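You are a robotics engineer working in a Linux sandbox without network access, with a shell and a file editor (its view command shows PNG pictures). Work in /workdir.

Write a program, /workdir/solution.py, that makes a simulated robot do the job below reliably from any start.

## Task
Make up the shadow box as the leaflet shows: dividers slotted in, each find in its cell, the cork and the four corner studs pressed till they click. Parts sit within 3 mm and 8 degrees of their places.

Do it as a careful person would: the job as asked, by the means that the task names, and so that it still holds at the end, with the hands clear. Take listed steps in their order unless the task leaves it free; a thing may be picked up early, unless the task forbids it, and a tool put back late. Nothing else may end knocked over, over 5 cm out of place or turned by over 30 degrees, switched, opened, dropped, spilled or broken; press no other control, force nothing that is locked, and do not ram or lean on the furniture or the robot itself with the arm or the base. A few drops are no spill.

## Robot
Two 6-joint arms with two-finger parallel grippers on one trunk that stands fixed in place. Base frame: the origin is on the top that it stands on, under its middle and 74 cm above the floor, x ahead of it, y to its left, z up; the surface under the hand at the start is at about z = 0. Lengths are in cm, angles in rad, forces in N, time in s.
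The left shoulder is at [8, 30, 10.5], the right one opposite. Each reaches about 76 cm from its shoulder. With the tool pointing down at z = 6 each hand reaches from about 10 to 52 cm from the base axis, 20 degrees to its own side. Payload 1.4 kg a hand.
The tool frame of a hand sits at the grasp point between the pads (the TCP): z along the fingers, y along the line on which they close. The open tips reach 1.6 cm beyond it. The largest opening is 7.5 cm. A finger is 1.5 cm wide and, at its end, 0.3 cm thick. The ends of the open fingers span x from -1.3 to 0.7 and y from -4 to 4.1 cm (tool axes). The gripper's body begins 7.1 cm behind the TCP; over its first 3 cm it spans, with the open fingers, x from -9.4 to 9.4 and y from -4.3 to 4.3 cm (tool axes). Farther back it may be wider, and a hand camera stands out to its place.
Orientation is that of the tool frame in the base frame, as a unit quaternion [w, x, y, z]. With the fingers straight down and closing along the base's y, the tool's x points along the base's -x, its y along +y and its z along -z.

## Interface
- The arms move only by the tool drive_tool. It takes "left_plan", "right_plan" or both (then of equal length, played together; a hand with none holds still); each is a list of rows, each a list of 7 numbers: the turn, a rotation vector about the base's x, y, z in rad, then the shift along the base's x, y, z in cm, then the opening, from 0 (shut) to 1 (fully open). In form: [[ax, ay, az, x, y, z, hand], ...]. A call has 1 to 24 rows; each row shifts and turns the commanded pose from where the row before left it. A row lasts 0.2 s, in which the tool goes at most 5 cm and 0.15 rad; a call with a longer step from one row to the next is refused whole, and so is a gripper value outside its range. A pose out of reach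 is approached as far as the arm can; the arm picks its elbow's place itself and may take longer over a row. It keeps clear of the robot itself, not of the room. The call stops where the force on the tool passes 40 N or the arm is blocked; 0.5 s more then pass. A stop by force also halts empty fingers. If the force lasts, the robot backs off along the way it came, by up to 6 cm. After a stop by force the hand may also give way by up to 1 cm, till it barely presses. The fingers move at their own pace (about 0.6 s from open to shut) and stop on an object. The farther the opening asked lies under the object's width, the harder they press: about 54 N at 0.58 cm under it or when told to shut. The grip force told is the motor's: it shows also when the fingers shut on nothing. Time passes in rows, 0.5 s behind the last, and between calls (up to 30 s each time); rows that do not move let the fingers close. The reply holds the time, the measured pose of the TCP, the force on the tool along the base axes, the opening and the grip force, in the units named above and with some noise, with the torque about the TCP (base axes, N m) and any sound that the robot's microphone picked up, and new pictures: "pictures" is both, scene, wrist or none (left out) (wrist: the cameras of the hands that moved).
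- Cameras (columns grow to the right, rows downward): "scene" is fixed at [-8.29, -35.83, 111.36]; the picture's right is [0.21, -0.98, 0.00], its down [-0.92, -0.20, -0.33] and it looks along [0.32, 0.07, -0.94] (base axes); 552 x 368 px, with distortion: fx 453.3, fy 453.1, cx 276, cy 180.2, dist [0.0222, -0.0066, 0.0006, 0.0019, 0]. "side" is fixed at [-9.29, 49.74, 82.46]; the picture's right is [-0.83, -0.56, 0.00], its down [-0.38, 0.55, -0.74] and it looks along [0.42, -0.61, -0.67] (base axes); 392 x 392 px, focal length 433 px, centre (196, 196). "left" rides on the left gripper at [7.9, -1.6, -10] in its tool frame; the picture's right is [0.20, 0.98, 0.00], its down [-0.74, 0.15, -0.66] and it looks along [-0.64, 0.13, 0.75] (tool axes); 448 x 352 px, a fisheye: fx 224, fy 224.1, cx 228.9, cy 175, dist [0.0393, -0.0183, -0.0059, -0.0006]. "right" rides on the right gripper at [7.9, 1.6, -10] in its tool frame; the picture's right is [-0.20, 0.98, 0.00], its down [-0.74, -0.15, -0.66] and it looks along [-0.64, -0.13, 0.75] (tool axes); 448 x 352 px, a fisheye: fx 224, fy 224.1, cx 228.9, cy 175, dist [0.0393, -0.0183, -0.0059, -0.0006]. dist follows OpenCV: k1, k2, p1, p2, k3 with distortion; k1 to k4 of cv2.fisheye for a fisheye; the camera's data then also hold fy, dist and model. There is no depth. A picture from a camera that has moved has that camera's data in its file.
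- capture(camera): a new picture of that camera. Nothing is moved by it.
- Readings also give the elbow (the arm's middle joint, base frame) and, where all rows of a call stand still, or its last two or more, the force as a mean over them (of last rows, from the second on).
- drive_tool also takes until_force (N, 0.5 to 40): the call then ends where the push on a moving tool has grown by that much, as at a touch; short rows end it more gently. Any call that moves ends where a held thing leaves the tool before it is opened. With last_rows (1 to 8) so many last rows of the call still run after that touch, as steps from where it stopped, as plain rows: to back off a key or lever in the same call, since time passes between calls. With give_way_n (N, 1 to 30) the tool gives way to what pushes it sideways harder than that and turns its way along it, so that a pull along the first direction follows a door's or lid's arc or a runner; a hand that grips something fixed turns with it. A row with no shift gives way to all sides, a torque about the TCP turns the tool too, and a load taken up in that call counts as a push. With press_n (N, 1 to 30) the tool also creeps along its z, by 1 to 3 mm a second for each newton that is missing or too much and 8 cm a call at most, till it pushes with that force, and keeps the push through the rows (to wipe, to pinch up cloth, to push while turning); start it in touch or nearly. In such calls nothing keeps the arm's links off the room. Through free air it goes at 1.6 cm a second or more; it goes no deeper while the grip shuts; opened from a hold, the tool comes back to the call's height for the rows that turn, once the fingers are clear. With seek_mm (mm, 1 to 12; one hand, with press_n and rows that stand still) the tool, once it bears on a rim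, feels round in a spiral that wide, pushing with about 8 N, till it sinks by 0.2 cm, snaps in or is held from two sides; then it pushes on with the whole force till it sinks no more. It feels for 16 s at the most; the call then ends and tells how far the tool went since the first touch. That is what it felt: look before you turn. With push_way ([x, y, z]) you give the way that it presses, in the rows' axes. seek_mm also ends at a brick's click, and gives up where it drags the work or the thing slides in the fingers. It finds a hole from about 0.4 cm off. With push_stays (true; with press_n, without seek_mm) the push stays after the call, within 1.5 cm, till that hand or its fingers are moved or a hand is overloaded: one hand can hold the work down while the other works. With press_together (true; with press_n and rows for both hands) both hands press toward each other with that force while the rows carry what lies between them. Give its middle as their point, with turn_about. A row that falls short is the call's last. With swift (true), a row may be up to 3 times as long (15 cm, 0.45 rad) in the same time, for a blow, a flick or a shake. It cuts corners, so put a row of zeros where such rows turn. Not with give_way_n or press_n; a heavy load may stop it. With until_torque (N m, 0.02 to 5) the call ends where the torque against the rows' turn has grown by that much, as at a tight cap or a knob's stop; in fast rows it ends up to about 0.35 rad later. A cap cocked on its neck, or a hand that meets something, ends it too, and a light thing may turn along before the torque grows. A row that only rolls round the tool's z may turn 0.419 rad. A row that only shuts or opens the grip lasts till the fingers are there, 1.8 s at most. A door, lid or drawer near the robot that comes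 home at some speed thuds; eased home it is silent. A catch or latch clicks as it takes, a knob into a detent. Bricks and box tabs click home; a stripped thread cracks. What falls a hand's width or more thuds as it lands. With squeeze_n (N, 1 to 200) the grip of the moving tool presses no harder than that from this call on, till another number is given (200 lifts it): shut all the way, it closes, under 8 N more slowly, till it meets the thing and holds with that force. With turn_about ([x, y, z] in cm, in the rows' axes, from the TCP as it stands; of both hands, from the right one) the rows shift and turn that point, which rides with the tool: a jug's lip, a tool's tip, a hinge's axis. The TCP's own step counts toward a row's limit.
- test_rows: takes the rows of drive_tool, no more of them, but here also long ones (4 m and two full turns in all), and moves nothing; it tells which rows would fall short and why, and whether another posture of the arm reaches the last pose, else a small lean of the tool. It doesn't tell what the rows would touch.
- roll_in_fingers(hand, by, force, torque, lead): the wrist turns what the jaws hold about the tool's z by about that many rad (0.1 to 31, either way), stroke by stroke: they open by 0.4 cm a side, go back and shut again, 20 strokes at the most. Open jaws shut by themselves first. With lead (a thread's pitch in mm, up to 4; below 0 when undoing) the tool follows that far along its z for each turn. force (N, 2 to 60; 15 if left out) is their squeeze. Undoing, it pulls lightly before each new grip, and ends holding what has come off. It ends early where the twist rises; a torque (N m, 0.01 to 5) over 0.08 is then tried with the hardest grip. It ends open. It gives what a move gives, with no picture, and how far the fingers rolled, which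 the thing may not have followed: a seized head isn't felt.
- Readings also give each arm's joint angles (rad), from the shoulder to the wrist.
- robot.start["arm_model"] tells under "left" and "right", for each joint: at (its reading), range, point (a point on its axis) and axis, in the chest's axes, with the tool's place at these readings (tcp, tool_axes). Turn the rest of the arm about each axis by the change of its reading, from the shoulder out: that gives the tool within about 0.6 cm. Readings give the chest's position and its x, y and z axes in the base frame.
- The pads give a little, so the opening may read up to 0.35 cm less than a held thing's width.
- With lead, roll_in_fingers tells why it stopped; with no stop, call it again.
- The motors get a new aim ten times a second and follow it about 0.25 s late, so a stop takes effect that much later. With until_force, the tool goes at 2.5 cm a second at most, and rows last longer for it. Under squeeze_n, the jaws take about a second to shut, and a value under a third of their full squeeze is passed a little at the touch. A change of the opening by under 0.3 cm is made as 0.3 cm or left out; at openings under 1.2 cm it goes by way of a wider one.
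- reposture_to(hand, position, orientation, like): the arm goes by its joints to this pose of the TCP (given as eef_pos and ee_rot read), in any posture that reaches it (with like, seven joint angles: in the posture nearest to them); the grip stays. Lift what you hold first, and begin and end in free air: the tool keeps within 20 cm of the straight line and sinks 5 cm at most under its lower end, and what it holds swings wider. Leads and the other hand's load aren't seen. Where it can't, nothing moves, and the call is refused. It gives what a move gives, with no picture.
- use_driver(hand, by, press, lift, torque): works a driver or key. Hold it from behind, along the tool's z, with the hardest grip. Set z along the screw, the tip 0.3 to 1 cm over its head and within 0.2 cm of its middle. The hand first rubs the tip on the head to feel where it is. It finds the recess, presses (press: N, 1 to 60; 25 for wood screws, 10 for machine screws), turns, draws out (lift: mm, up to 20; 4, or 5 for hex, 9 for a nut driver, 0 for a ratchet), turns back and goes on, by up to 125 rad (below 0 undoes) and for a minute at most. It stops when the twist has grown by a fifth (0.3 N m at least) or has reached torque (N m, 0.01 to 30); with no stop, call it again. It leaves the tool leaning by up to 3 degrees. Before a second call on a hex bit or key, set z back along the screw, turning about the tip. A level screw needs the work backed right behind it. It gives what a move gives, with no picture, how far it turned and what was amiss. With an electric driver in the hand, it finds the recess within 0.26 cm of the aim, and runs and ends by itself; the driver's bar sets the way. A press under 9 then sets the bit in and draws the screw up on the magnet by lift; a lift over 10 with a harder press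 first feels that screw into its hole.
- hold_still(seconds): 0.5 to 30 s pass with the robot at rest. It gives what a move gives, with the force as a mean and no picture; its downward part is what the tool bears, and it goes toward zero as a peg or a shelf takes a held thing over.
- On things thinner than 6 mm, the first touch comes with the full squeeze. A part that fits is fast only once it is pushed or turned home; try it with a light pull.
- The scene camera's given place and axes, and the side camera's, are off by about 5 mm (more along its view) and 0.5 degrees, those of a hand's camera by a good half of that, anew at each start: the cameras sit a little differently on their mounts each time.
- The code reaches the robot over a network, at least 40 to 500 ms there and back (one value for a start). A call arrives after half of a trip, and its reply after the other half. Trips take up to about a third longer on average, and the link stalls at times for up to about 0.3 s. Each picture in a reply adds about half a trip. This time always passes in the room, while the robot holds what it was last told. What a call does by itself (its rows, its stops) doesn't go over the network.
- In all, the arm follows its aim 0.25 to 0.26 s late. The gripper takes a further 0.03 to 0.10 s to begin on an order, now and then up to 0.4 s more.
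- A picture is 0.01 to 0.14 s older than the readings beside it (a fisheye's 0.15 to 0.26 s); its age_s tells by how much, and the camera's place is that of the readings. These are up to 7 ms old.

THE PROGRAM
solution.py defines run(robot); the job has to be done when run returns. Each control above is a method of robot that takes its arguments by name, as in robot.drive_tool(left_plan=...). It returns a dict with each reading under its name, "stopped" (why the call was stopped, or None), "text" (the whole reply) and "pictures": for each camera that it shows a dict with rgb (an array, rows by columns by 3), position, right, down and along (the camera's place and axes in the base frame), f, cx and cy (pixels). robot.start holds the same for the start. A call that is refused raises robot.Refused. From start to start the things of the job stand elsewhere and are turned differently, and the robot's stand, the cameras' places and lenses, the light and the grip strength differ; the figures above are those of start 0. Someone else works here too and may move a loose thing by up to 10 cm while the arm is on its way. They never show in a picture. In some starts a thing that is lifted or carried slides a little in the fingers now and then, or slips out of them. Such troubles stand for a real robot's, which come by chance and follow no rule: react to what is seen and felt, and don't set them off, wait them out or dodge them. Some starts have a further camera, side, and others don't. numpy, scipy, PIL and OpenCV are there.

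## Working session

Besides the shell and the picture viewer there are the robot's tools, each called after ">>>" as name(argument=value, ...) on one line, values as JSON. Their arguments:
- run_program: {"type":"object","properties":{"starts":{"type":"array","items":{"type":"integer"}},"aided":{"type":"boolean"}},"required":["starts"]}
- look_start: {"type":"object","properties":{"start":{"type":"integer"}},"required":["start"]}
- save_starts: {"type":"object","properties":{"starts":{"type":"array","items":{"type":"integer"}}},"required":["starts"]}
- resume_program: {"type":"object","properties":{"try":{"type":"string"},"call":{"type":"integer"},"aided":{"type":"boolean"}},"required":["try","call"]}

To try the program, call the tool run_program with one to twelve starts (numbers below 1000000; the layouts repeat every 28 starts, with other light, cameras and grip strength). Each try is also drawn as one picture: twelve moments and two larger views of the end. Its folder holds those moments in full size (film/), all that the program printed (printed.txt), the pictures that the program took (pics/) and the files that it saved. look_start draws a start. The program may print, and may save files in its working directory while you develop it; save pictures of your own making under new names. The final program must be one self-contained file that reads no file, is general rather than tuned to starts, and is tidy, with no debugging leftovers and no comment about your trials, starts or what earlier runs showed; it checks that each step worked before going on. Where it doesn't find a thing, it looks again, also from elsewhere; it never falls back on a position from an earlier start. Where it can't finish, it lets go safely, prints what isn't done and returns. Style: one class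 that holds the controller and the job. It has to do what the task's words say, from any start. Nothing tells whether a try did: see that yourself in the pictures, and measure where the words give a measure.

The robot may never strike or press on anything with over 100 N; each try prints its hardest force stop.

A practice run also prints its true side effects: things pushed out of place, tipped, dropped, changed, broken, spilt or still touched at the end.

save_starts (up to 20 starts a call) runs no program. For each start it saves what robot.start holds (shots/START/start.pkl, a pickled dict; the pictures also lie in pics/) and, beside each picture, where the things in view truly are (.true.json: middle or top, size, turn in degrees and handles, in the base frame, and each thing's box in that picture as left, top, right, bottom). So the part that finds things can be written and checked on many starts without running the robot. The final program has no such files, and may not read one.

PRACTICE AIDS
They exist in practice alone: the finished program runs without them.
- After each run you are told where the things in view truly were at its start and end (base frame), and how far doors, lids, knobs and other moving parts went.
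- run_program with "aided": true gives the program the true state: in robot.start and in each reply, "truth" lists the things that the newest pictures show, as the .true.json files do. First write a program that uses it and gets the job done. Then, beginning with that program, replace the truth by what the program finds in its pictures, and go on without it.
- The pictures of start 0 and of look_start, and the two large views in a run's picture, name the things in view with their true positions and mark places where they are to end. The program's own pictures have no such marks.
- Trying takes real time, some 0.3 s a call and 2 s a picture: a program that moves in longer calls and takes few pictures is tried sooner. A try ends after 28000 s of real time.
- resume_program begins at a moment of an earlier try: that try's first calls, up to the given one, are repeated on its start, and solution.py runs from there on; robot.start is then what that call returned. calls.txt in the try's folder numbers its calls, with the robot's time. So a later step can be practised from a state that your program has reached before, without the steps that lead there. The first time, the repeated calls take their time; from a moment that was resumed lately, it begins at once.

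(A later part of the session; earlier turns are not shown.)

```bash
cd /workdir && cat src/n_find.py src/o_plan.py
```

```text
    # ---- finding the parts

    def open_table(self, spots, margin):
        """Which spots (x, y) lie on the table, at least margin from its edge, the box, the leaflet and the robot."""
        points = np.c_[spots.reshape(-1, 2), np.zeros(spots.size // 2)]
        in_box = abs(apply(inverse(self.box()), points)[:, :2]) - (BOX_LENGTH, BOX_WIDTH)
        gaps = [norm(np.maximum(in_box, 0), axis=1) + np.minimum(in_box.max(1), 0), leaflet_gap(apply(inverse(self.leaflet), points)),
                *[distance - points[:, :2] @ (x, y) for x, y, distance in self.table], distance_to(FEET, points + (0, 0, 0.1))]
        return (np.min(gaps, 0) > margin).reshape(spots.shape[:-1])

    def ground(self, kind, where):
        """The height of what a part stands on there: the rack's plate or the table."""
        on_rack = distance_to(RACK, apply(inverse(self.rack) @ levelled(where, 0.25), kind.face * (1, 1, 0)))
        return PLATE * (kind.racked and np.mean(on_rack < 0) > 0.25)

    def others_in(self, view, but=None):
        """The models that may hide something in a view, with their poses in the camera's axes."""
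        return [(solid, inverse(view.camera) @ where) for solid, where in self.obstacles(but) if solid is not RACK and solid is not FEET]

    def measure(self, part, view, where, reach, turn, height_spread=0.15):
        """Fit a part that stands within reach of a pose, turned by up to turn. The rating goes from 0 to 1."""
        kind, expected = part.kind, inverse(view.camera) @ where
        others = [(solid, T) for solid, T in self.others_in(view, part)
                  if 1 < norm(T[:3, 3] - expected[:3, 3]) < solid.reach + kind.radius + 6]
        turn = min(turn, kind.period / 2)
        turns = np.linspace(-turn, turn, 2 * round(turn * kind.radius / 0.2) + 1)
        spread = [0.5, 0.5, height_spread, 0.008, 0.008, 0.1 if kind.period else 1e-4]
        starts = scan(view, kind.solid, expected, reach, turns if len(turns) > 1 else [0], 0.15, others)[:3]
        if kind.racked and norm(expected[:3, 3]) < 23:
            starts += [start @ pose((x, 0, 0)) for start in starts[:1] for x in np.linspace(-0.75, 0.75, 10)]
        fits = [fit(view, kind.solid, start, spread, (2.5, 2, 2, 1.5), others=others) for start in starts]
        for found in fits:
            found.rating = found.share * looks_like(kind, view, found.pose)
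            if not kind.racked and not self.in_box(where):
                found.rating *= stands_on_table(kind, view, found.pose, others)
            found.place = view.camera @ found.pose
        return max(fits, key=lambda found: found.rating, default=Record(rating=0.0, place=where))

    def sights_of(self, kind, where, views):
        """The views that show a part at this pose, the best first."""
        points = apply(where, np.c_[kind.around[::7], kind.around[::7, 0] * 0 + kind.height / 2])
        rated = [(self.shows(view.camera, view, points).mean() ** 2 / norm(view.camera[:3, 3] - where[:3, 3]), view) for view in views]
        return [view for merit, view in sorted(rated, key=lambda pair: -pair[0]) if merit > 0.003]

    def rate_candidate(self, part, where, views):
        """The rating and the pose of a part near this pose, by the views that show it best."""
        kind = part.kind
        where = levelled(where, self.ground(kind, where))
        found = [self.measure(part, view, where, 1.2 + kind.radius / 8, np.pi if kind.radius < 3 else 0.05)
                 for view in self.sights_of(kind, where, views)[:3]]
        if not found:
            return 0.0, where
        best = max(found, key=lambda each: each.rating)
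        agreeing = sum(each.rating for each in found if norm(each.place[:2, 3] - best.place[:2, 3]) < 1)
        return (best.rating + agreeing / len(found)) / 2 * (1.6 if kind.solid.drawn else 1), levelled(best.place, where[2, 3])

    def assign(self, parts, rated):
        """Put the parts at the best of the rated poses that are free. Returns the least of their ratings."""
        ratings = []
        for part in parts:
            part.pose = None
        for rating, where in sorted(rated, key=lambda pair: -pair[0]):
            body = apply(where, parts[0].kind.face * (1, 1, 0.5))
            if len(ratings) < len(parts) and rating > GLIMPSED and np.mean(self.gap_to_things(body) < 0.2) < 0.15:
                parts[len(ratings)].pose = where
                ratings.append(rating)
        return ratings[-1] if len(ratings) == len(parts) else 0.0

    def search(self, parts, views, centre=None):
        """Look for these parts of one kind in the views, round a place or all over. Returns the least rating."""
        kind = parts[0].kind
        if centre is None:
            grid = np.stack(np.meshgrid(np.arange(-12, 76, 0.3), np.arange(-86, 86, 0.3), indexing="ij"), -1)
        else:
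            steps = np.arange(-13 - kind.radius, 13 + kind.radius, 0.3)
            grid = np.stack(np.meshgrid(steps, steps, indexing="ij"), -1) + centre[:2, 3]
        allowed = self.open_table(grid, 0)
        for wrong_kind, spot in self.mirages:
            allowed &= (wrong_kind is not kind) | (norm(grid - spot, axis=2) > 1.5)
        tried, rated, least = [], [], 0.0
        for some in [views] + [views[i::4] for i in range(4) if len(views) > max(i, 1)]:
            for where in find_candidates(kind, some, grid, allowed, 2 * len(parts) + 3):
                if all(norm(where[:2, 3] - other[:2, 3]) > 1 for other in tried):
                    tried.append(where)
                    self.assign(parts, [])
                    rated.append(self.rate_candidate(parts[0], where, views))
                    least = self.assign(parts, rated)
                    if least > 0.72 and len(tried) > 2 * len(parts) - 1:
                        return least
            if least > 0.62:
                break
        return least

    def take_stock(self, views):
        """Find every loose part whose place isn't known."""
        for kind in sorted(KINDS, key=lambda each: -each.radius):
            wanted = [part for part in self.parts if part.kind is kind and self.place_of(part) is None]
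            if wanted:
                self.search(wanted, views)

    # ---- planning

    def stance(self, hand, part, where, grip):
        """The best way for the hand to stand at a part at this pose, spun as the part allows, or None.

        The hand comes from straight above or, where the robot's body is in the way, slantwise along the fingers' width.
        """
        kind, in_box, options = part.kind, self.in_box(where), []
        blank = self.blank_view(hand, grip.width) if in_box else None
        for spin in kind.spins:
            T = where @ spin @ grip.pose
            low = self.angles_for(hand, raised(T, -0.3))
            slack = guard_gap(low, grip.width + 1.3) if joint_margin(low) > 0.04 else -1
            for lead in (0, 3, -3) if slack > -0.5 else ():
                lift = np.array([lead * T[1, 1], -lead * T[0, 1], CARRY_HEIGHT - where[2, 3]])
                high = self.angles_for(hand, shifted(T, lift + (0, 0, 0.3)))
                margin = min(joint_margin(low), joint_margin(high))
                least = min(slack, guard_gap(high, grip.width + 1.3)) if margin > 0.04 else -1
                if least > -0.5:
                    cost = 0.06 / margin + 0.15 * low[5] ** 2 + 0.5 * (low[4] - np.pi / 2) ** 2 + 3 * max(0.0, 1.5 - least) ** 2
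                    cost += 0.1 * abs(lead) + sum(price for side, q, price in self.shunned if side == hand and norm(q - low) < 0.3)
                    if in_box:
                        cost += 0.3 / (0.03 + self.shows(T @ self.mount(hand), blank, apply(self.box(), CELL_POINTS)).mean())
                    options.append(Record(cost=cost, spin=spin, low=T, lift=lift, ends=(low, high), tight=least < 1.5))
                if in_box or kind.racked or self.held or least > 1.2 or (margin <= 0.04 and slack > 3):
                    break
        best = None
        for option in sorted(options, key=lambda each: each.cost):
            if option.cost > (best.cost if best else UNREACHABLE):
                break
            gaps = np.min([self.clearances(hand, q, PARKED, loaded=False) for q in option.ends], 0)
            if (gaps > LEAST_ROOM).all():
                self.fit_fingers(option, part, grip, in_box)
                option.cost += max(0.0, 1.5 - gaps.min()) + np.maximum(0.2 - gaps, 0) @ (0, 6, 2, 0, 0)
                option.cost += 0 if in_box else 3 * self.hidden_share(hand, option.low, kind, where)
                if kind.pressed and in_box:
                    give = self.give(hand, option.ends[0])
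                    room = guard_gap(option.ends[0] - 22 * give, grip.width)
                    option.cost += 25 * max(0.0, 18 * norm(give) - 0.2) + 3 * max(0.0, 0.5 - room) ** 2
                best = cheapest([best, option.cost < UNREACHABLE and option])
        return best

    def fit_fingers(self, stance, part, grip, in_box):
        """Give a stance the opening that best keeps the fingers off other things, and add what that costs."""
        choices = []
        for spare, price in ((2.0, 3 * stance.tight), (1.3, 0.2), (0.8, 0.6)):
            fingers = apply(stance.low, finger_cloud(grip.width + spare))
            if stance.lift[:2].any():
                fingers = np.vstack([fingers + stance.lift * share for share in (0, 0.2, 0.4)])
            gap = self.gap_to_things(fingers, part).min()
            choices.append((price + 3 * max(0.0, 0.45 - gap) if gap > (0.05 if in_box else 0.2) else UNREACHABLE, grip.width + spare))
            if gap > 0.45 and price < 1:
                break
        stance.cost, stance.opening = stance.cost + min(choices)[0], min(choices)[1]

    def hidden_share(self, hand, T, kind, where):
        """How much of a part the box hides from the camera of a tool at this pose."""
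        back = inverse(self.box())
        return hides(BOX, (back @ T @ self.mount(hand))[:3, 3], apply(back @ where, kind.face[::3] * (1, 1, 0.7))).mean()

    def known_stance(self, hand, part, where, grip):
        key = hand, id(part), where.tobytes(), id(grip)
        if key not in self.stances:
            self.stances[key] = self.stance(hand, part, where, grip)
        return self.stances[key]

    def plans_between(self, part, source, targets, hands=HANDS):
        """The best plan that takes a part from the source pose to one of the target poses with one hand, or None."""
        best = None
        for grip in GRIPS[part.kind.name]:
            if best and best.cost < grip.price + 1.5:
                break
            for hand in hands:
                pick = self.known_stance(hand, part, source, grip)
                if pick and not (best and best.cost < grip.price + pick.cost + 0.3):
                    for index, target in enumerate(targets):
                        put = self.known_stance(hand, part, target, grip)
                        best = cheapest([best, put and Record(
                            cost=grip.price + pick.cost + put.cost, part=part, hand=hand, pick=pick, width=grip.width,
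                            grip=pick.spin @ grip.pose, index=index, target=target, seat=None)])
        return best

    def free_seats(self, kind):
        return [seat for seat in kind.goals if not any(part.seat is seat for part in self.parts)]

    def direct_plan(self, part, source):
        seats = self.free_seats(part.kind)
        plan = self.plans_between(part, source, [self.box() @ seat for seat in seats])
        if plan:
            plan.seat = seats[plan.index]
        return plan

    def free_spots(self, part):
        """Spots (x, y) on the table with room for the part and the fingers."""
        spots = GRID[::2, ::2].reshape(-1, 2)
        spots = spots[self.open_table(spots, part.kind.radius + 2.5)]
        return spots[self.gap_to_things(np.c_[spots, np.full(len(spots), 0.25)], part) > min(5.9, part.kind.radius + 2.5)]

    def relay_plan(self, part):
        """A plan that sets a part down on the table where it can be taken on to its seat, or None."""
        kind, seat, spots = part.kind, self.box() @ self.free_seats(part.kind)[0], self.free_spots(part)
        options, plans = [], []
        for first in HANDS:
            for second in HANDS:
                ends = ((first, part.pose), (second, seat))
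                reaches = [norm(where[:2, 3] - SHOULDER[hand][:2]) for hand, where in ends]
                strain = sum((np.maximum(reach - 42, 0) / 4) ** 2 + (norm(spots - SHOULDER[hand][:2], axis=1) - np.clip(reach, 28, 40)) ** 2 / 30
                             for (hand, _), reach in zip(ends, reaches))
                options += [(strain[i], first, spots[i]) for i in np.argsort(strain)[:12] if max(reaches) < 68]
        for _, hand, spot in sorted(options, key=lambda option: option[0]):
            for yaw in np.arange(0, kind.period, np.pi / 4) if kind.period > 1 else [0]:
                where = flat_pose(*spot, yaw)
                plan = self.plans_between(part, part.pose, [where], [hand])
                onward = plan and self.direct_plan(part, where)
                if onward:
                    plan.cost += onward.cost + 1
                    plans.append(plan)
            if len(plans) > 8 or any(plan.cost < 7 for plan in plans):
                break
        return cheapest(plans)

    def plan_for(self, parts):
        """The best next move for one of these parts of one kind."""
        self.stances.clear()
        plan = cheapest(self.direct_plan(part, part.pose) for part in parts)
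        return plan if plan and plan.cost < 7 else cheapest([plan, *map(self.relay_plan, parts)])
```

```bash
cd /workdir && cat src/p_pick.py src/r_work.py
```

```text
    # ---- picking up

    def hover(self, hand, stance, grip=None):
        """Go above a stance and take a picture; None where the arm doesn't get there."""
        self.park(OTHER[hand])
        view = self.look_from(hand, self.angles_for(hand, shifted(stance.low, stance.lift)), grip, stance.ends[:1])
        if view is None and (self.held is None or self.holding()):
            self.shun(hand, stance, UNREACHABLE)
        return view

    def shun(self, hand, stance, price):
        """Make a stance that didn't work, and those like it, dearer."""
        self.shunned.append((hand, stance.ends[0], price))

    def approach(self, parts):
        """Plan the next move for one of these parts and go above it. Returns the plan with a picture, or None."""
        for _ in range(10):
            plan = self.plan_for(parts)
            if plan is None:
                break
            plan.view = self.hover(plan.hand, plan.pick, plan.pick.opening)
            if plan.view:
                return plan
        return None

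    def sight(self, part, view):
        """Check in a near view that a part and its neighbours stand where they were seen. Tells whether the part does."""
        seen = False
        for each in self.parts:
            if each.pose is not None and norm(each.pose[:2, 3] - part.pose[:2, 3]) < (7 if each.kind.radius < 3 else 0.1):
                found = self.measure(each, view, each.pose, 2.0, np.pi if each.kind.radius < 3 else 0.08)
                twins = [other.pose for other in self.parts if other.kind is each.kind and other is not each and other.pose is not None]
                if found.rating > FOUND and all(norm(twin[:2, 3] - found.place[:2, 3]) > 1 for twin in twins):
                    each.pose = levelled(found.place, found.place[2, 3] if each.kind.racked else each.pose[2, 3])
                    seen |= each is part
        return seen

    def feel_table(self, hand, T):
        """Let the fingers or what they hold down on the table, expected at tool pose T. Returns how much higher it lies, or None."""
        if not self.settle(hand, raised(T, 1.1), 0.3):
            return None
        for depth in (0.55, 1.0, 1.45):
            moved = self.glide(hand, raised(T, -depth), step=0.5, still=1, picture=True)
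            height = self.tool(hand)[2, 3] - T[2, 3]
            if height + depth > 0.3 or not moved:
                return height if moved or height < 0.3 else None
        return None

    def rise(self, hand, lead=(0, 0), **options):
        """Go up, and aside by lead, till the fingers and what they hold are clear of what lies on the table."""
        T, height = shifted(self.tool(hand), (*lead, 0)), CARRY_HEIGHT
        lowest = (T @ self.held.pose)[2, 3] if self.held else apply(T, TIP_CORNERS)[:, 2].min()
        while lowest < height and joint_margin(self.angles_for(hand, raised(T, height - lowest))) < 0.01:
            T = shifted(T, np.r_[SHOULDER[hand][:2] - T[:2, 3], 0] * 0.01)
            height -= 0.05
        options = {"step": 1.6, **options}
        if lowest >= height or self.glide(hand, raised(T, height - lowest), **options):
            return True
        away = T[:2, 3] - min([(0, 0), *[SHOULDER[side][:2] for side in HANDS]], key=lambda foot: norm(T[:2, 3] - foot))
        return not self.reply["stopped"] and self.glide(hand, shifted(T, (*away * 2.5 / norm(away), height - lowest)), **options)

    def pick_up(self, plan):
        """From above the plan's part, take it in the fingers and lift it. Tells whether it is held."""
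        hand, part, kind, planned = plan.hand, plan.part, plan.part.kind, plan.part.pose
        if not self.sight(part, plan.view):
            self.shun(hand, plan.pick, 1)
            self.look_again(part, plan.view)
            return False
        where = part.pose = min((part.pose @ spin for spin in kind.spins), key=lambda T: abs(offset(planned, T)[5]))
        if self.gap_to_things(apply(where @ plan.grip, finger_cloud(plan.pick.opening)), part).min() < 0.1 - 0.1 * self.in_box(where) \
                or (abs(offset(planned, where)) > (1.5, 1.5, 1, 1, 1, 0.2)).any():
            return False
        where = self.straddle(plan, where)
        if where is not None and self.settle(hand, where @ plan.grip, 0.1, upright=1) and self.close_on(plan, where):
            part.pose = None
            self.rise(hand, plan.pick.lift[:2], step=0.9 if kind.racked else 1.6, still=1, picture=True)
            if self.holding():
                self.fit_held(self.look(hand))
            return self.holding()
        self.shun(hand, plan.pick, 2)
        self.drive(hand, grip=plan.pick.opening)
        self.rise(hand, plan.pick.lift[:2])
        return False

    def straddle(self, plan, where):
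        """Bring the open fingers down beside a part seen at this pose. Returns its pose as felt and seen there, or None."""
        hand, part, kind = plan.hand, plan.part, plan.part.kind
        by_touch = not kind.racked and not self.in_box(where)
        if by_touch:
            height = self.feel_table(hand, raised(where @ plan.grip, -kind.band[0]))
            if height is None:
                return None
            sight = plan.view.camera[:3, 3] - where[:3, 3]
            where = shifted(where, height * sight / sight[2])
        elif not self.settle(hand, raised(where @ plan.grip, 0.3), 0.15):
            return None
        found = self.measure(part, self.look(hand), where, 0.6 + 0.4 * by_touch, 0.05, 0.02 if by_touch else 0.1)
        if found.rating > GLIMPSED:
            where = levelled(found.place, (where if by_touch else found.place)[2, 3])
        between = abs(offset(self.tool(hand), where @ plan.grip)[1]) < (plan.pick.opening - plan.width) / 2 + 0.25
        return where if between and (found.rating > GLIMPSED or by_touch) else None

    def close_on(self, plan, where):
        """Shut the fingers on a part at this pose. Tells whether they hold something of its width."""
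        hand, kind = plan.hand, plan.part.kind
        self.drive(hand, grip=0, still=2, squeeze_n=200 if kind.pressed or kind.racked else 25)
        ideal = inverse(plan.grip)
        shift = (inverse(self.tool(hand)) @ where)[:3, 3] - ideal[:3, 3]
        self.held = Record(part=plan.part, hand=hand, width=plan.width, pose=shifted(ideal, shift * (1, 0, 1)), doubt=0.0, taps=0)
        self.clicked = None
        if not self.holding():
            self.held = None
        return self.held is not None

    def holding(self):
        width, opening = self.held.width, self.reply[self.held.hand + "_opening"]
        return max(0.1, width - 0.55) < opening < width + 0.3

    def lose(self):
        """Give up the part in the fingers, which has slipped out, and look for it below them."""
        hand, part = self.held.hand, self.held.part
        part.pose, self.held = levelled(self.tool(hand) @ self.held.pose), None
        self.rise(hand)
        self.drive(hand, grip=FULL_OPENING, still=2, squeeze_n=200, picture=True)
        self.look_again(part, self.look(hand))

    def look_again(self, part, view):
        """Find a part that isn't where it was expected: in this view, then in new ones round that place."""
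        expected = part.pose
        if self.search([part], [view], expected) < FOUND and not self.search([part], [view, *self.sweep(expected)], expected):
            self.mirages.append((part.kind, expected[:2, 3]))
            self.search([part], self.views)

    def look_everywhere(self):
        """Picture the table anew and look for all parts whose place isn't known."""
        self.views = self.sweep() or self.views
        self.take_stock(self.views)

    # ---- the job

    def check_seat(self, part, view, box):
        """Whether a picture, in which the box has this pose, shows a part in its seat."""
        kind, expected = part.kind, inverse(view.camera) @ box @ part.seat
        spread = [0.2, 0.2, 0.05, 0.03, 0.03, 0.1 if kind.period else 1e-4]
        found = fit(view, kind.solid, expected, spread, (4, 3, 2, 1.5), others=self.others_in(view, part))
        miss = offset(expected, found.pose)
        return found.share * (0.5 + 0.5 * looks_like(kind, view, found.pose)) > 0.55 and norm(miss[:2]) < 0.27 and abs(miss[5]) < 0.13

    def inspect(self, parts, hand):
        """Check by sight that parts sit in their seats, from several places if need be.

        A part that shows on the table instead counts as loose again.
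        """
        def outlooks():
            yield self.look(hand)
            for side in (hand, OTHER[hand]):
                self.park(OTHER[side])
                yield from filter(None, (self.look_from(side, q, FULL_OPENING) for q in self.box_views(side, 4)))

        views = []
        for view in outlooks():
            views.append(view)
            box = self.sight_box(view)
            for part in parts:
                part.confirmed = box is not None and self.check_seat(part, view, box)
            parts = [part for part in parts if not part.confirmed]
            if not parts:
                break
        for part in parts:
            seat, part.seat = part.seat, None
            if self.search([part], views, self.box() @ seat) < FOUND + 0.1:
                part.pose, part.seat = None, seat

    def install(self, kind):
        """Put all parts of a kind in their seats. Tells whether they are."""
        for _ in range(4 + 3 * len(kind.goals)):
            parts = [part for part in self.parts if part.kind is kind and part.seat is None]
            if not parts:
                return True
            plan = self.approach([part for part in parts if part.pose is not None])
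            if plan is None:
                for part in parts:
                    part.pose = None
                self.shunned.clear()
                self.look_everywhere()
            elif self.pick_up(plan):
                if plan.seat is None:
                    self.set_down(plan.target)
                elif self.deliver(plan.seat):
                    self.inspect([plan.part], plan.hand)
            if self.held and self.holding() and not self.set_down() and self.holding():
                return False
            if self.held:
                self.lose()
        return all(part.seat is not None for part in self.parts if part.kind is kind)

    def make_up(self):
        """Take the leaflet's steps in their order, as far as they work, and look the result over."""
        self.survey()
        for _ in range(2):
            if not all(self.install(kind) for kind in KINDS):
                return
            uppermost = {part.seat[:2].tobytes(): part for part in self.parts}
            self.inspect(list(uppermost.values()), min(HANDS, key=lambda hand: self.reading(hand)[2, 3]))
            if all(part.seat is not None for part in self.parts):
                return

    def wind_up(self):
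        """Lower what is still held till it rests, let go of it, and take the hands away."""
        if self.held:
            hand = self.held.hand
            for _ in range(40):
                before = self.tool(hand)
                if not self.glide(hand, raised(before, -0.8), step=0.4, still=1) or self.tool(hand)[2, 3] > before[2, 3] - 0.2:
                    break
            self.let_go(self.held.width + 1.5)
        for hand in sorted(HANDS, key=lambda side: self.reading(side)[2, 3]) if self.table is not None else ():
            self.rise(hand)
            self.park(hand)

    def report(self):
        missing = [part.kind.name for part in self.parts if part.seat is None]
        unseen = [part.kind.name for part in self.parts if part.seat is not None and not part.confirmed]
        loose = [part.kind.name for part in self.parts if part.seat is not None and not part.home]
        for names, fault in ((missing, "Not done, not in the box:"), (unseen, "Put in, but not seen to sit right:"),
                             (loose, "Put on, but not heard to click:")):
            if names:
                print(fault, ", ".join(names))
        if not (missing or unseen or loose):
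            print("The shadow box is made up.")


def run(robot):
    job = ShadowBoxJob(robot)
    for stage in (job.make_up, job.wind_up):
        try:
            stage()
        except (robot.Refused, ArithmeticError, LookupError, TypeError, ValueError) as error:
            print("Had to stop:", repr(error))
    job.report()
```

```bash
cd /workdir && cat src/e_things.py && cat tools/devjob.py tools/sol_full.py tools/build.sh tools/ed.py tools/replay.py
```

```text
# ------------------------------------------------------------------------------------------ the things

FLOOR, RIM = 0.66, 3.14
BOX_LENGTH, BOX_WIDTH, INNER_LENGTH, INNER_WIDTH = 12.9, 7.2, 11.8, 6.1  # all from the middle
CORNER_PINS = [(i * 12.35, j * 6.65) for i, j in ((-1, -1), (-1, 1), (1, 1), (1, -1))]


def cell(column, row):
    """The middle of a cell; columns count from the leaflet's left, row 1 is the far one and -1 the near one."""
    return (column - 1.5) * 6, row * 3.15


def box_model():
    cones, blocks, lines = [], [], []

    def post(place, radius, bottom, top, rounded=False):
        cones.append((*place, radius, radius, bottom, top - rounded * radius * 0.6))
        lines.extend([circle(*place, radius, bottom, 0.4), circle(*place, radius * (0.7 if rounded else 1), top, 0.4)])

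    def block(place, a, b, bottom, top):
        blocks.append((*place, a, b, bottom, top))
        lines.append(block_edges(*blocks[-1]))

    for place in (cell(0, 1), cell(3, -1)):
        post(place, 0.28, FLOOR, 2.52, rounded=True)
    for place in (cell(0, -1), cell(3, 1)):
        post(place, 0.79, FLOOR, 2.13)
        post(place, 0.285, 2.13, 4.1, rounded=True)
    post(cell(2, 1), 1.43, FLOOR, 1.29)
    lines.append(circle(*cell(2, 1), 1.06, 1.29, 0.4))
    post(cell(2, -1), 1.05, FLOOR, 1.56)
    post(cell(2, -1), 0.52, 1.56, 2.96, rounded=True)
    block(cell(1, 1), 0.79, 1.49, FLOOR, 2.31)
    block(cell(1, 1), 0.27, 0.77, 2.31, 2.78)
    block(cell(1, -1), 1.48, 2.59, FLOOR, 2.46)
    lines.append(rectangle(*cell(1, -1), 1.14, 2.26, 2.46))
    cones += [(*place, 0.17, 0.17, RIM, 3.7) for place in CORNER_PINS]
    lines.append(rectangle(0, 0, BOX_LENGTH, BOX_WIDTH, RIM))
    for side in (-1, 1):
        blocks += [(side * 12.35, 0, 0.55, BOX_WIDTH, 0, RIM), (0, side * 6.65, BOX_LENGTH, 0.55, 0, RIM)]
        for x in (-9, -3, 3, 9):
            lines += [rectangle(x * 1.004, side * 3.19, 2.68, 2.87, FLOOR, 0.75),
                      line((x - 2.5, side * INNER_WIDTH, RIM), (x + 2.5, side * INNER_WIDTH, RIM), 0.6)]
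        for other in (-1, 1):
            x, y = side * INNER_LENGTH, side * INNER_WIDTH
            lines += [line((x, other * 0.5, RIM), (x, other * 5.8, RIM), 0.6),
                      line((x, other * 0.23, 1), (x, other * 0.23, RIM), 0.7)]
            lines += [line((slot + other * 0.23, y, 1), (slot + other * 0.23, y, RIM), 0.7) for slot in (-6, 0, 6)]
    return model(cones, blocks, lines)


def open_fingers_model():
    """The outline of the fully open fingers as a hand's camera sees them, in the tool's axes."""
    lines = []
    for side in (-1, 1):
        outer, knee, shoulder, back, middle, root, tip, tip_end = (
            (x, side * (FULL_OPENING / 2 + y), z) for x, y, z in
            ((0.63, 0.298, 1.3), (0.66, 0.731, -1.25), (0.678, 2.192, -4.8), (-0.504, -0.018, 1.5),
             (-3.264, 0.097, -1.6), (-5.355, 0.249, -4), (0.522, 0, 1.6), (0.522, 0.12, 1.6)))
        lines += [line(outer, knee, 0.3), line(knee, shoulder), line(back, middle), line(middle, root, 0.7),
                  line(tip, tip_end, 0.04)]
    return model(lines=lines)


def fingers_model(opening):
    """The fingers and the front of the gripper's body as blocks, in the tool's axes."""
    levels, backs, thicknesses = np.array(FINGER_SECTIONS)[::-1].T
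    blocks = [(-4.3, 0, 5.1, 4.3, -11, -6.5)]
    for z in np.arange(TIP, -6.5, -0.45):
        back, thickness = np.interp(z - 0.3, levels, backs), np.interp(z - 0.3, levels, thicknesses)
        blocks += [((0.66 + back) / 2, side * (opening + thickness) / 2, (0.66 - back) / 2, thickness / 2, z - 0.45, z)
                   for side in (-1, 1)]
    return model(blocks=blocks)


def rack_model():
    clips = [(i * 4, y + j * 0.53, 0.78, 0.27, PLATE, 1.2) for i in (-1, 1) for j in (-1, 1) for y in (-6.75, -2.25, 2.25, 6.75)]
    return model(blocks=[(0, 0, RACK_WIDTH, RACK_LENGTH, 0, PLATE), *clips])


def divider_model(half_length, notches, from_top):
    """A strip that stands on its edge along x, notched to half its height."""
    open_side, whole_side, middle = (2.55, 0.03, 1.27) if from_top else (0.03, 2.55, 1.3)
    ends = [-half_length, *[x + side * 0.26 for x in notches for side in (-1, 1)], half_length]
    corners, blocks = [], [(0, 0, half_length, 0.205, *sorted((whole_side, middle)))]
    for a, b in zip(ends[::2], ends[1::2]):
        corners += [(a, middle), (a, open_side), (b, open_side), (b, middle)]
        blocks.append(((a + b) / 2, 0, (b - a) / 2, 0.205, 0.03, 2.55))
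    corners[0], corners[-1] = (-half_length, whole_side), (half_length, whole_side)
    lines = []
    for (x, z), (next_x, next_z) in zip(corners, corners[1:] + corners[:1]):
        lines += [line((x, y, z), (next_x, y, next_z), 0.7 if z == next_z else 0.25) for y in (-0.205, 0.205)]
        lines.append(line((x, -0.16, z), (x, 0.16, z), 0.05))
    return model(blocks=blocks, lines=lines)


def disc_model(radius):
    return turned_model([(radius, radius, 0.03, 0.77)], [(radius, 0.03), (radius, 0.77), (0.36, 0.77)])


def cog_model(teeth, radius, half_tooth):
    tooth = [(radius - 0.23, -half_tooth), (radius, -half_tooth), (radius, half_tooth), (radius - 0.23, half_tooth)]
    corners = [corner for k in range(teeth) for corner in tooth @ flat_pose(0, 0, -2 * np.pi * (k + 0.6) / teeth)[:2, :2]]
    return model([(0, 0, radius - 0.05, radius - 0.05, 0, 0.78)], lines=[outline(corners, 0.78, 1), circle(0, 0, 0.36, 0.78, 0.22)])


def domino_model():
    pips = [circle(i * 0.55, j * 1.1 + i * 0.55, 0.165, 0.86) for i in (-1, 0, 1) for j in (-1, 1)]
    block = (0, 0, 1.085, 2.18, 0.03, 0.86)
    return model(blocks=[block], lines=[block_edges(*block, 0.3), *pips])


def mask_model():
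    """The mask with its hair toward y: the strokes of its outline, ears, face, brows, eyes, nose, hair and mouth."""
    strokes = [[(0, 2.22), (0.34, 2.01), (0.69, 1.68), (0.95, 1.16), (1.1, 0.51), (1.08, -0.49), (1.03, -0.97),
                (0.82, -1.44), (0.52, -1.87), (0, -2.21)],
               [(1.27, 0.08), (1.45, -0.19), (1.47, -0.52), (1.28, -0.92), (1.1, -0.98)],
               [(0.54, 1.5), (0.71, 0.91), (0.79, 0.36), (0.78, -0.89), (0.6, -1.39), (0.43, -1.77)],
               [(0, -0.06), (0.35, 0.33), (0.72, 0.33)], [(0.17, -0.2), (0.52, -0.13), (0.7, 0)],
               [(0.13, -0.3), (0.13, -0.87), (0.24, -1.13), (0, -1.25)], [(0, 0.55), (0.37, 0.9), (0.6, 0.89)],
               [(0, 1.52), (0.55, 1.62)], [(0, -1.52), (0.3, -1.57), (0, -1.77)]]
    lines = [outline(np.multiply(stroke, (side, 1)), 0.88, 0.22, closed=False) for stroke in strokes for side in (-1, 1)]
    return model([(0, y, 0.8, 0.8, 0, 0.87) for y in (-1.45, 1.45)],
                 [(0, 0, 1.12, 1.4, 0, 0.87), (0, -0.42, 1.5, 0.45, 0, 0.87)], lines, drawn=True)


PLATE, RACK_LENGTH, RACK_WIDTH = 0.5, 8.5, 5.5
FEET = model([(0, 0, 5, 5, 0, 4)], [(6, y, 3.6, 10.1, 0, 0.2) for y in (-30, 30)])  # of the mast and the arms
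BOX, RACK, OPEN_FINGERS = box_model(), rack_model(), open_fingers_model()
SPOOL = turned_model([(1.17, 1.17, 0, 0.33), (1.14, 1.14, 0.33, 2.47), (1.17, 1.17, 2.47, 2.8)],
                     [(1.17, 0), (1.17, 2.47), (1.17, 2.8), (0.355, 2.8)])
BOTTLE = turned_model([(0.98, 0.98, 0, 2.05), (0.776, 0.776, 2.05, 2.75), (0.837, 0.837, 2.75, 3.03)],
                      [(0.98, 0), (0.776, 2.31), (0.837, 3.03), (0.574, 3.04)])
CORK = turned_model([(0.38, 0.6, 0, 0.4), (0.7, 0.78, 0.4, 1.4)], [(0.38, 0), (0.7, 0.4), (0.78, 1.4)])
THIMBLE = turned_model([(0.96, 0.6, 0, 2.14)], [(0.96, 0), (0.605, 2.14)])
STUD = turned_model([(0.62, 0.62, 0, 0.56)], [(0.62, 0)], dome=(0.62, 0.56, 0.42))


def kind_of(name, solid, colours, goals, entry, band, holds, period=0.0, pressed=False, play=0.1, bright=False):
    """A kind of part.

    Its colour, as (warmth, greenness), lies between a pale and a strong one; a bright part is lighter than the table.
    Its goals are its bottom's poses in the box. It meets what takes it at the height entry, where it may be off by play.
    The fingers take it by the band between two heights, at one of its holds (width, x, y, the tool's yaw).
    Its period is the least turn that leaves it as it was; a round part has none.
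    """
    width = holds[0][0]
    height = sum(solid.dome[1:]) if solid.dome else solid.lines[:, 2].max()
    steps = np.arange(-90, 91) * 0.15
    plane = np.stack(np.meshgrid(steps, steps[70:111], [0]), -1).reshape(-1, 3)
    tall = (0, 0, 0, 0, -9, 9)
    gap = distance_to(model(solid.cones + tall, solid.blocks + tall), plane)
    spins = [flat_pose(0, 0, turn) for turn in np.arange(0, 2 * np.pi - 0.01, period or 15 * DEG)]
    return Record(name=name, solid=solid, colours=np.array(colours), goals=goals, entry=entry, band=band, holds=holds, period=period,
                  spins=spins, pressed=pressed, play=play, bright=bright, racked=width < 1, height=height,
                  radius=norm(plane[gap < 0.1], axis=1).max(), face=plane[gap < -min(0.3, 0.35 * width)] + (0, 0, height),
                  around=plane[(gap > 0.35) & (gap < 0.8), :2])


def in_cell(column, row, z):
    return [flat_pose(*cell(column, row), 0, z)]


def across(width, teeth=np.inf):
    """The one hold of a round part; on a cog it puts two teeth against each finger."""
    return [(width, 0, 0, 2 * np.pi * 0.1 / teeth + np.pi / 2)]


WOOD = (0.4, 0.07), (0.6, 0.09)
KINDS = [  # in the leaflet's order
    kind_of("long divider", divider_model(12.13, (-6, 0, 6), True), WOOD, [flat_pose(0, 0, 0, FLOOR)], RIM, (1.3, 2.55),
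            [(0.4, -4.2, 0, 0), (0.4, 1.6, 0, 0)], np.pi, play=0.05),
    kind_of("short divider", divider_model(6.41, (0,), False), WOOD, [flat_pose(x, 0, np.pi / 2, FLOOR) for x in (-6, 0, 6)],
            RIM, (1.3, 2.55), [(0.4, -2.2, 0, 0), (0.4, 1.6, 0, 0)], np.pi, play=0.05),
    kind_of("bottle", BOTTLE, ((-0.35, -0.07), (-1.3, -0.11)), in_cell(2, 1, FLOOR), 1.29, (1.0, 2.0), across(2.0), play=0.05),
    kind_of("teal spool", SPOOL, ((-0.7, 0.34), (-1.05, 0.51)), in_cell(3, -1, FLOOR), 2.52, (1.5, 2.8), across(2.35)),
    kind_of("red spool", SPOOL, ((0.8, -0.37), (1.25, -0.54)), in_cell(0, 1, FLOOR), 2.52, (1.5, 2.8), across(2.35)),
    kind_of("cork", CORK, ((0.62, 0.12), (0.8, 0.12)), in_cell(2, 1, FLOOR + 2.6), FLOOR + 3.1, (0.7, 1.4), across(1.6), pressed=True),
    kind_of("large bead", disc_model(1.46), ((0.5, -0.02), (1.5, 0.11)), in_cell(0, -1, 2.13), 4.1, (0.1, 0.8), across(3.0)),
    kind_of("large cog", cog_model(14, 1.66, 0.18), ((0.5, 0.14), (1.0, 0.29)), in_cell(3, 1, 2.13), 4.1, (0.1, 0.8),
            across(3.35, 14), 2 * np.pi / 14),
    kind_of("small bead", disc_model(1.0), ((0.0, 0.28), (0.12, 0.55)), in_cell(0, -1, 2.93), 4.1, (0.15, 0.8), across(2.1)),
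    kind_of("small cog", cog_model(10, 1.12, 0.16), ((-0.08, 0.01), (0.0, 0.02)), in_cell(3, 1, 2.93), 4.1, (0.15, 0.8),
            across(2.25, 10), 2 * np.pi / 10, bright=True),
    kind_of("thimble", THIMBLE, ((-0.08, 0.02), (0.06, 0.04)), in_cell(2, -1, 1.56), 2.96, (0.3, 1.1), across(1.75)),
    kind_of("domino", domino_model(), ((-0.07, 0.02), (0.18, 0.04)), in_cell(1, -1, 2.2), 2.42, (0.35, 0.9),
            [(2.2, 0, 0, np.pi / 2), (4.4, 0, 0, 0)], np.pi, bright=True),
    kind_of("mask", mask_model(), ((0.05, 0.01), (0.24, 0.02)), in_cell(1, 1, 2.31), 2.78, (0.1, 0.9),
            [(3.1, 0, -0.37, -np.pi / 2), (3.1, 0, -0.37, np.pi / 2), (4.5, 0, 0, 0), (4.5, 0, 0, np.pi)], 2 * np.pi),
    kind_of("corner stud", STUD, ((0.5, 0.17), (1.35, 0.38)), [flat_pose(*pin, 0, RIM) for pin in CORNER_PINS], 3.7, (0.15, 0.6),
            across(1.25), pressed=True)]
LEANS = np.array([0, 10, -10, 20, -20, 30, -30, 38, -38, 45]) * DEG
CELL_POINTS = np.array([(x, y, 2) for x in np.linspace(-12, 12, 7) for y in (-6, 0, 6)])
PAD = np.array([(x, 0, z) for z in np.arange(TIP, -1.3, -0.05) for x in np.arange(0.63, -3, -0.05)
                if x > np.interp(z, (-1.25, TIP), (-3.0, -0.5))])


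def hold_pose(kind, hold, lean, aside=0.0):
    """The tool's pose in a part's axes: the fingers' lowest corner at the foot of its band, the pads' middle aside from the hold."""
    T = tool_pose((0, 0, 0), 0, lean)
    pad = apply(T, PAD)
    lift = kind.band[0] - pad[:, 2].min()
    touching = pad[pad[:, 2] + lift < min(kind.band[1], kind.band[0] + 0.8)]
    return flat_pose(*hold[1:]) @ shifted(T, (aside - touching[:, 0].mean(), 0, lift))


def grips_of(kind):
    """All ways to grip a part, the handiest first; each has a width, a price and the tool's pose in the part's axes."""
    grips = [Record(width=hold[0], pose=hold_pose(kind, hold, lean, aside),
                    price=4 * lean ** 2 + 4 * abs(aside) + 1.5 * (hold[0] > kind.holds[0][0]))
             for hold in kind.holds for lean in LEANS for aside in ((0,) if kind.racked or lean > 0.55 else (0, 0.55, -0.55))]
    return sorted(grips, key=lambda grip: grip.price)


GRIPS = {kind.name: grips_of(kind) for kind in KINDS}
LEAFLET_WIDTH, LEAFLET_HEIGHT, LEAFLET_LEAN = 21.0, 28.0, 30 * DEG  # half the width; the height along its slope


def leaflet_gap(points):
    """The distance of points from the leaflet and its stand; its foot lies along y and it leans toward x."""
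    x, y, z = points.T
    sin, cos = np.sin(LEAFLET_LEAN), np.cos(LEAFLET_LEAN)
    gaps = np.stack([np.maximum(z * sin - x * cos, x - 22), abs(y) - LEAFLET_WIDTH, z - LEAFLET_HEIGHT * cos])
    return norm(np.maximum(gaps, 0), axis=0) + np.minimum(gaps.max(0), 0)


# logging subclass for practice runs
from dev import *
def f(a,n=2): return '['+' '.join(f'%.{n}f'%x for x in np.ravel(a))+']'
class Dev(ShadowBoxJob):
    target=None
    def log(s,*a):
        with open('log.txt','a') as o: print(f"#{s.robot.n} t{s.reply['time']:.0f}",*a,file=o)
    def snap(s,name):
        d={k:v for k,v in s.__dict__.items() if k not in('robot','views','reply','lastbox','stances')}
        d['parts']=[Record(**{**vars(p),'kind':Record(name=p.kind.name)}) for p in s.parts]
        if s.held: d['held']=Record(**{**vars(s.held),'part':[i for i,p in enumerate(s.parts) if p is s.held.part][0]})
        pickle.dump(d,open(f'snap_{s.robot.n}_{name}.pkl','wb'))
    def drive(s,hand,*a,**k):
        ok=super().drive(hand,*a,**k)
        extra=[l for l in s.reply['text'].split('\n') if not l.startswith(('left_','right_','chest','time','left joints','right joints','stops so far'))]
        if not ok or extra: s.log('drive',ok,s.reply['stopped'],extra)
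        return ok
    def ms(s,hand):
        if not(s.held and s.target is not None and s.seen is not None): return ''
        T=s.tool(hand); P=T@s.held.pose; G=s.seen@s.target; d=flat_pose(0,0,-yaw_of(T))[:3,:3]@(P[:3,3]-G[:3,3])
        return 'miss '+f(d)+' %.0f'%(offset(G,P)[5]*1e3)
    def settle(s,hand,T,tol,*a,**k):
        n=s.robot.n; ok=super().settle(hand,T,tol,*a,**k); h=s.tool(hand)
        s.log(' settle',ok,'n',s.robot.n-n,'err',f(h[:3,3]-T[:3,3]),s.ms(hand)); return ok
    def glide(s,hand,T,push=0,**k):
        ok=super().glide(hand,T,push,**k); s.log(' glide',sys._getframe(1).f_code.co_name,push or '','err',f(s.tool(hand)[:3,3]-T[:3,3]),'F',f(s.reply[hand+'_force'],0),s.ms(hand)); return ok
    def calibrate(s,close):
        ok=super().calibrate(close); s.log('calibrate',ok,len(close),f(s.state[BOX_STATE])); return ok
    def take_stock(s,views):
        super().take_stock(views); s.log('STOCK missing',[p.kind.name for p in s.parts if s.place_of(p) is None]); s.snap('stock')
    def plan_for(s,parts):
        p=super().plan_for(parts); s.snap('plan')
        s.log('PLAN',*( (p.part.kind.name,p.hand,'lean %.0f'%(np.arcsin(norm(p.grip[:2,2]))/DEG),'hold %.1f'%apply(inverse(p.pick.spin)@p.grip,(0,0,1.2))[0] if p.part.kind.racked else '','cost %.1f'%p.cost,'w%.1f/%.1f lead %.0f gap %.1f'%(p.width,p.pick.opening,norm(p.pick.lift[:2]),min(guard_gap(q,p.pick.opening) for q in p.pick.ends)),'from',f(p.part.pose[:2,3],0),'to',f(p.target[:2,3],0),'relay' if p.seat is None else '') if p else [None])); return p
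    def measure(s,part,view,where,*a,**k):
        r=super().measure(part,view,where,*a,**k)
        if sys._getframe(1).f_code.co_name in('sight','pick_up'): s.log(' measure',part.kind.name,'%.2f'%r.rating,f(offset(where,r.place)[[0,1,2,5]]))
        return r
    def feel_table(s,hand,T):
        h=super().feel_table(hand,T); s.log(' table',h and round(h,2)); return h
    def close_on(s,plan,where):
        ok=super().close_on(plan,where); s.log(' close',ok,s.reply[plan.hand+'_opening'],s.reply[plan.hand+'_finger_force'],f(offset(inverse(plan.grip),s.held.pose)[:3]) if ok else ''); s.snap('close'); return ok
    def match_held(s,*a):
        r=super().match_held(*a); s.merits.append(r.merit); return r
    def fit_held(s,view):
        s.merits=[]; b=s.held.pose; ok=super().fit_held(view); s.log(' held merit',' '.join('%.2f'%m for m in s.merits),f(s.held.pose[:3,3]-b[:3,3]),f(offset(b,s.held.pose)[3:]*1e3,0),'SLID' if s.held.doubt else '',s.ms(view.hand))
        s.pic(view,'held',[(s.held.part.kind.solid,inverse(s.mount(view.hand))@s.held.pose,())]); return ok
    def bear_on(s,e):
        super().bear_on(e); s.log(' BLOCKED excess %.2f'%e,s.ms(s.held.hand))
    def fit_box(s,view,others=(),**k):
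        r=super().fit_box(view,others,**k)
        if sys._getframe(1).f_code.co_name=='fitted':
            o=offset(s.box(),s.camera(view.hand,view.q)@r.pose); s.log(' box share %.2f n %d'%(r.share,r.count),f(o[:3]),f(o[3:]*1e3,0)); s.lastbox=(s.filled_box(),r.pose,others)
        return r
    def sight_box(s,view):
        s.seen=super().sight_box(view); return s.seen
    def pic(s,view,name,items):
        with open('fits.pkl','ab') as o: pickle.dump((s.robot.n,name,view.hand,view.gripper,items+[getattr(s,'lastbox',None)]),o)
    def check_seat(s,part,view,box):
        kind, expected = part.kind, inverse(view.camera) @ box @ part.seat
        c=fit(view, kind.solid, expected, [0.2, 0.2, 0.05, 0.03, 0.03, 0.1 if kind.period else 1e-4], (4, 3, 2, 1.5), others=s.others_in(view, part)); m=offset(expected,c.pose)
        ok=super().check_seat(part,view,box)
        s.log('SEATED' if ok else 'UNSEEN',part.kind.name,'rating %.2f share %.2f n %d'%(c.share*(.5+.5*looks_like(kind,view,c.pose)),c.share,c.count),f(m[:3]),f(m[3:]*1e3,0))
        s.pic(view,'seated',[(part.kind.solid,c.pose,())])
        return ok
    def inspect(s,parts,hand):
        if len(parts)>1: s.log('FINAL'); s.snap('final')
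        super().inspect(parts,hand)
        for p in parts:
            if not p.confirmed: s.log('MISPLACED',p.kind.name,p.pose is not None and f(p.pose[:3,3]))
    def wiggle(s,r):
        super().wiggle(r); s.log(' WIGGLE',sys._getframe(1).f_code.co_name,s.ms(s.held.hand))
    def insert(s):
        s.target=s.held.seat; ok=super().insert(); s.log('insert',ok,s.ms(s.held.hand)); s.target=None; return ok
    def pick_up(s,plan):
        ok=super().pick_up(plan); s.log('pick',ok); return ok
for _n in 'lose look_again look_everywhere set_down square_up find_box_again deliver fasten'.split():
    def _w(s,*a,_n=_n,**k):
        if _n not in('deliver','fasten'): s.log(_n.upper())
        r=getattr(ShadowBoxJob,_n)(s,*a,**k)
        if _n!='deliver' or not r: s.log(' ',_n,'->',r,s.clicked if _n=='fasten' else '')
        return r
    setattr(Dev,_n,_w)
class Abort(Exception): pass
_old=Dev.log
def _log(s,*a):
    _old(s,*a)
    if a and a[0] in ('LOSE','LOOK_EVERYWHERE','SET_DOWN','LOOK_AGAIN','FIND_BOX_AGAIN','SQUARE_UP'):
        s.troubles=getattr(s,'troubles',0)+1
        if s.troubles>getattr(s,'patience',99): raise Abort()
    if a and str(a[0]).startswith('PLAN') and s.reply['time']>getattr(s,'limit',1e9): raise Abort()
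Dev.log=_log
import sys; sys.path.insert(0,'/workdir/tools')
from devjob import *
import resource,traceback
def run(robot):
    job=Dev(Rec(robot)); job.patience=12; job.limit=2200; job.log(SOURCE)
    for stage in (job.make_up,job.wind_up):
        try: stage()
        except Abort: print('aborted'); job.patience=999
        except Exception as e: job.log('EXC',traceback.format_exc()); print('EXC',repr(e)[:100])
    m=[p.kind.name for p in job.parts if p.seat is None]; print('missing',len(m),m[:1],'unseen',[p.kind.name for p in job.parts if p.seat is not None and not p.confirmed],'loose',[p.kind.name for p in job.parts if p.seat is not None and not p.home])
    u=resource.getrusage(resource.RUSAGE_SELF); job.log('cpu',u.ru_utime,'mem',u.ru_maxrss)
#!/bin/bash
# the self-contained program
cd /workdir; cat src/[a-z]_*.py > final.py; python -m pyflakes final.py 2>/dev/null; python -c "import ast;ast.parse(open('final.py').read())"; wc final.py
def sub(p,a,b,count=1):
    p='/workdir/'+p; s=open(p).read(); assert a in s,(p,a); open(p,'w').write(s.replace(a,b,count))
def between(p,a,b,new):
    p='/workdir/'+p; s=open(p).read(); i=s.index(a); j=s.index(b,i) if b else len(s); open(p,'w').write(s[:i]+new+s[j:])
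# helpers to look at recorded runs with the job's state from the snapshots
from dev import *
import glob,re
def snaps(run): return sorted((int(re.search(r'snap_(\d+)',f).group(1)),f) for f in glob.glob(f'/workdir/runs/{run}/snap_*'))
_C={}
def calls_of(run):
    if run not in _C: _C.clear(); _C[run]=calls(f'/workdir/runs/{run}/calls.pkl')
    return _C[run]
def job_at(run,n,after=False):
    C=calls_of(run); S=snaps(run); f=([f for m,f in S if m>=n] or [S[-1][1]])[0] if after else [f for m,f in S if m<n][-1]
    job=ShadowBoxJob(Record(start=C[0][2])); d=pickle.load(open(f,'rb')); job.__dict__.update(d)
    for p in job.parts:
        k=[k for k in KINDS if k.name==p.kind.name][0]
        if p.seat is not None: p.seat=min(k.goals,key=lambda g:norm(g[:2,3]-p.seat[:2,3]))
        p.kind=k
    if job.held and isinstance(job.held.part,int): job.held.part=job.parts[job.held.part]
    return job
def view_at(job,run,n):
    C=calls_of(run); m=n
    while 'time' not in C[m][2]: m-=1
    job.reply=C[m][2]
    while not C[n][2].get('pictures'): n-=1
    name,p=list(C[n][2]['pictures'].items())[0]; return job.view_of(name,p)
def log_of(run):
    out=[]; kind=hand=None
    for l in open(f'/workdir/runs/{run}/log.txt'):
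        m=re.match(r'#(\d+) t\d+ +(.*)',l)
        if not m: continue
        p=re.match(r'PLAN (.*) (left|right) lean',m.group(2))
        if p: kind=[k for k in KINDS if k.name==p.group(1)][0]; hand=p.group(2)
        out.append((int(m.group(1)),m.group(2),kind,hand))
    return out
def fits_of(run): return calls(f'/workdir/runs/{run}/fits.pkl')
```

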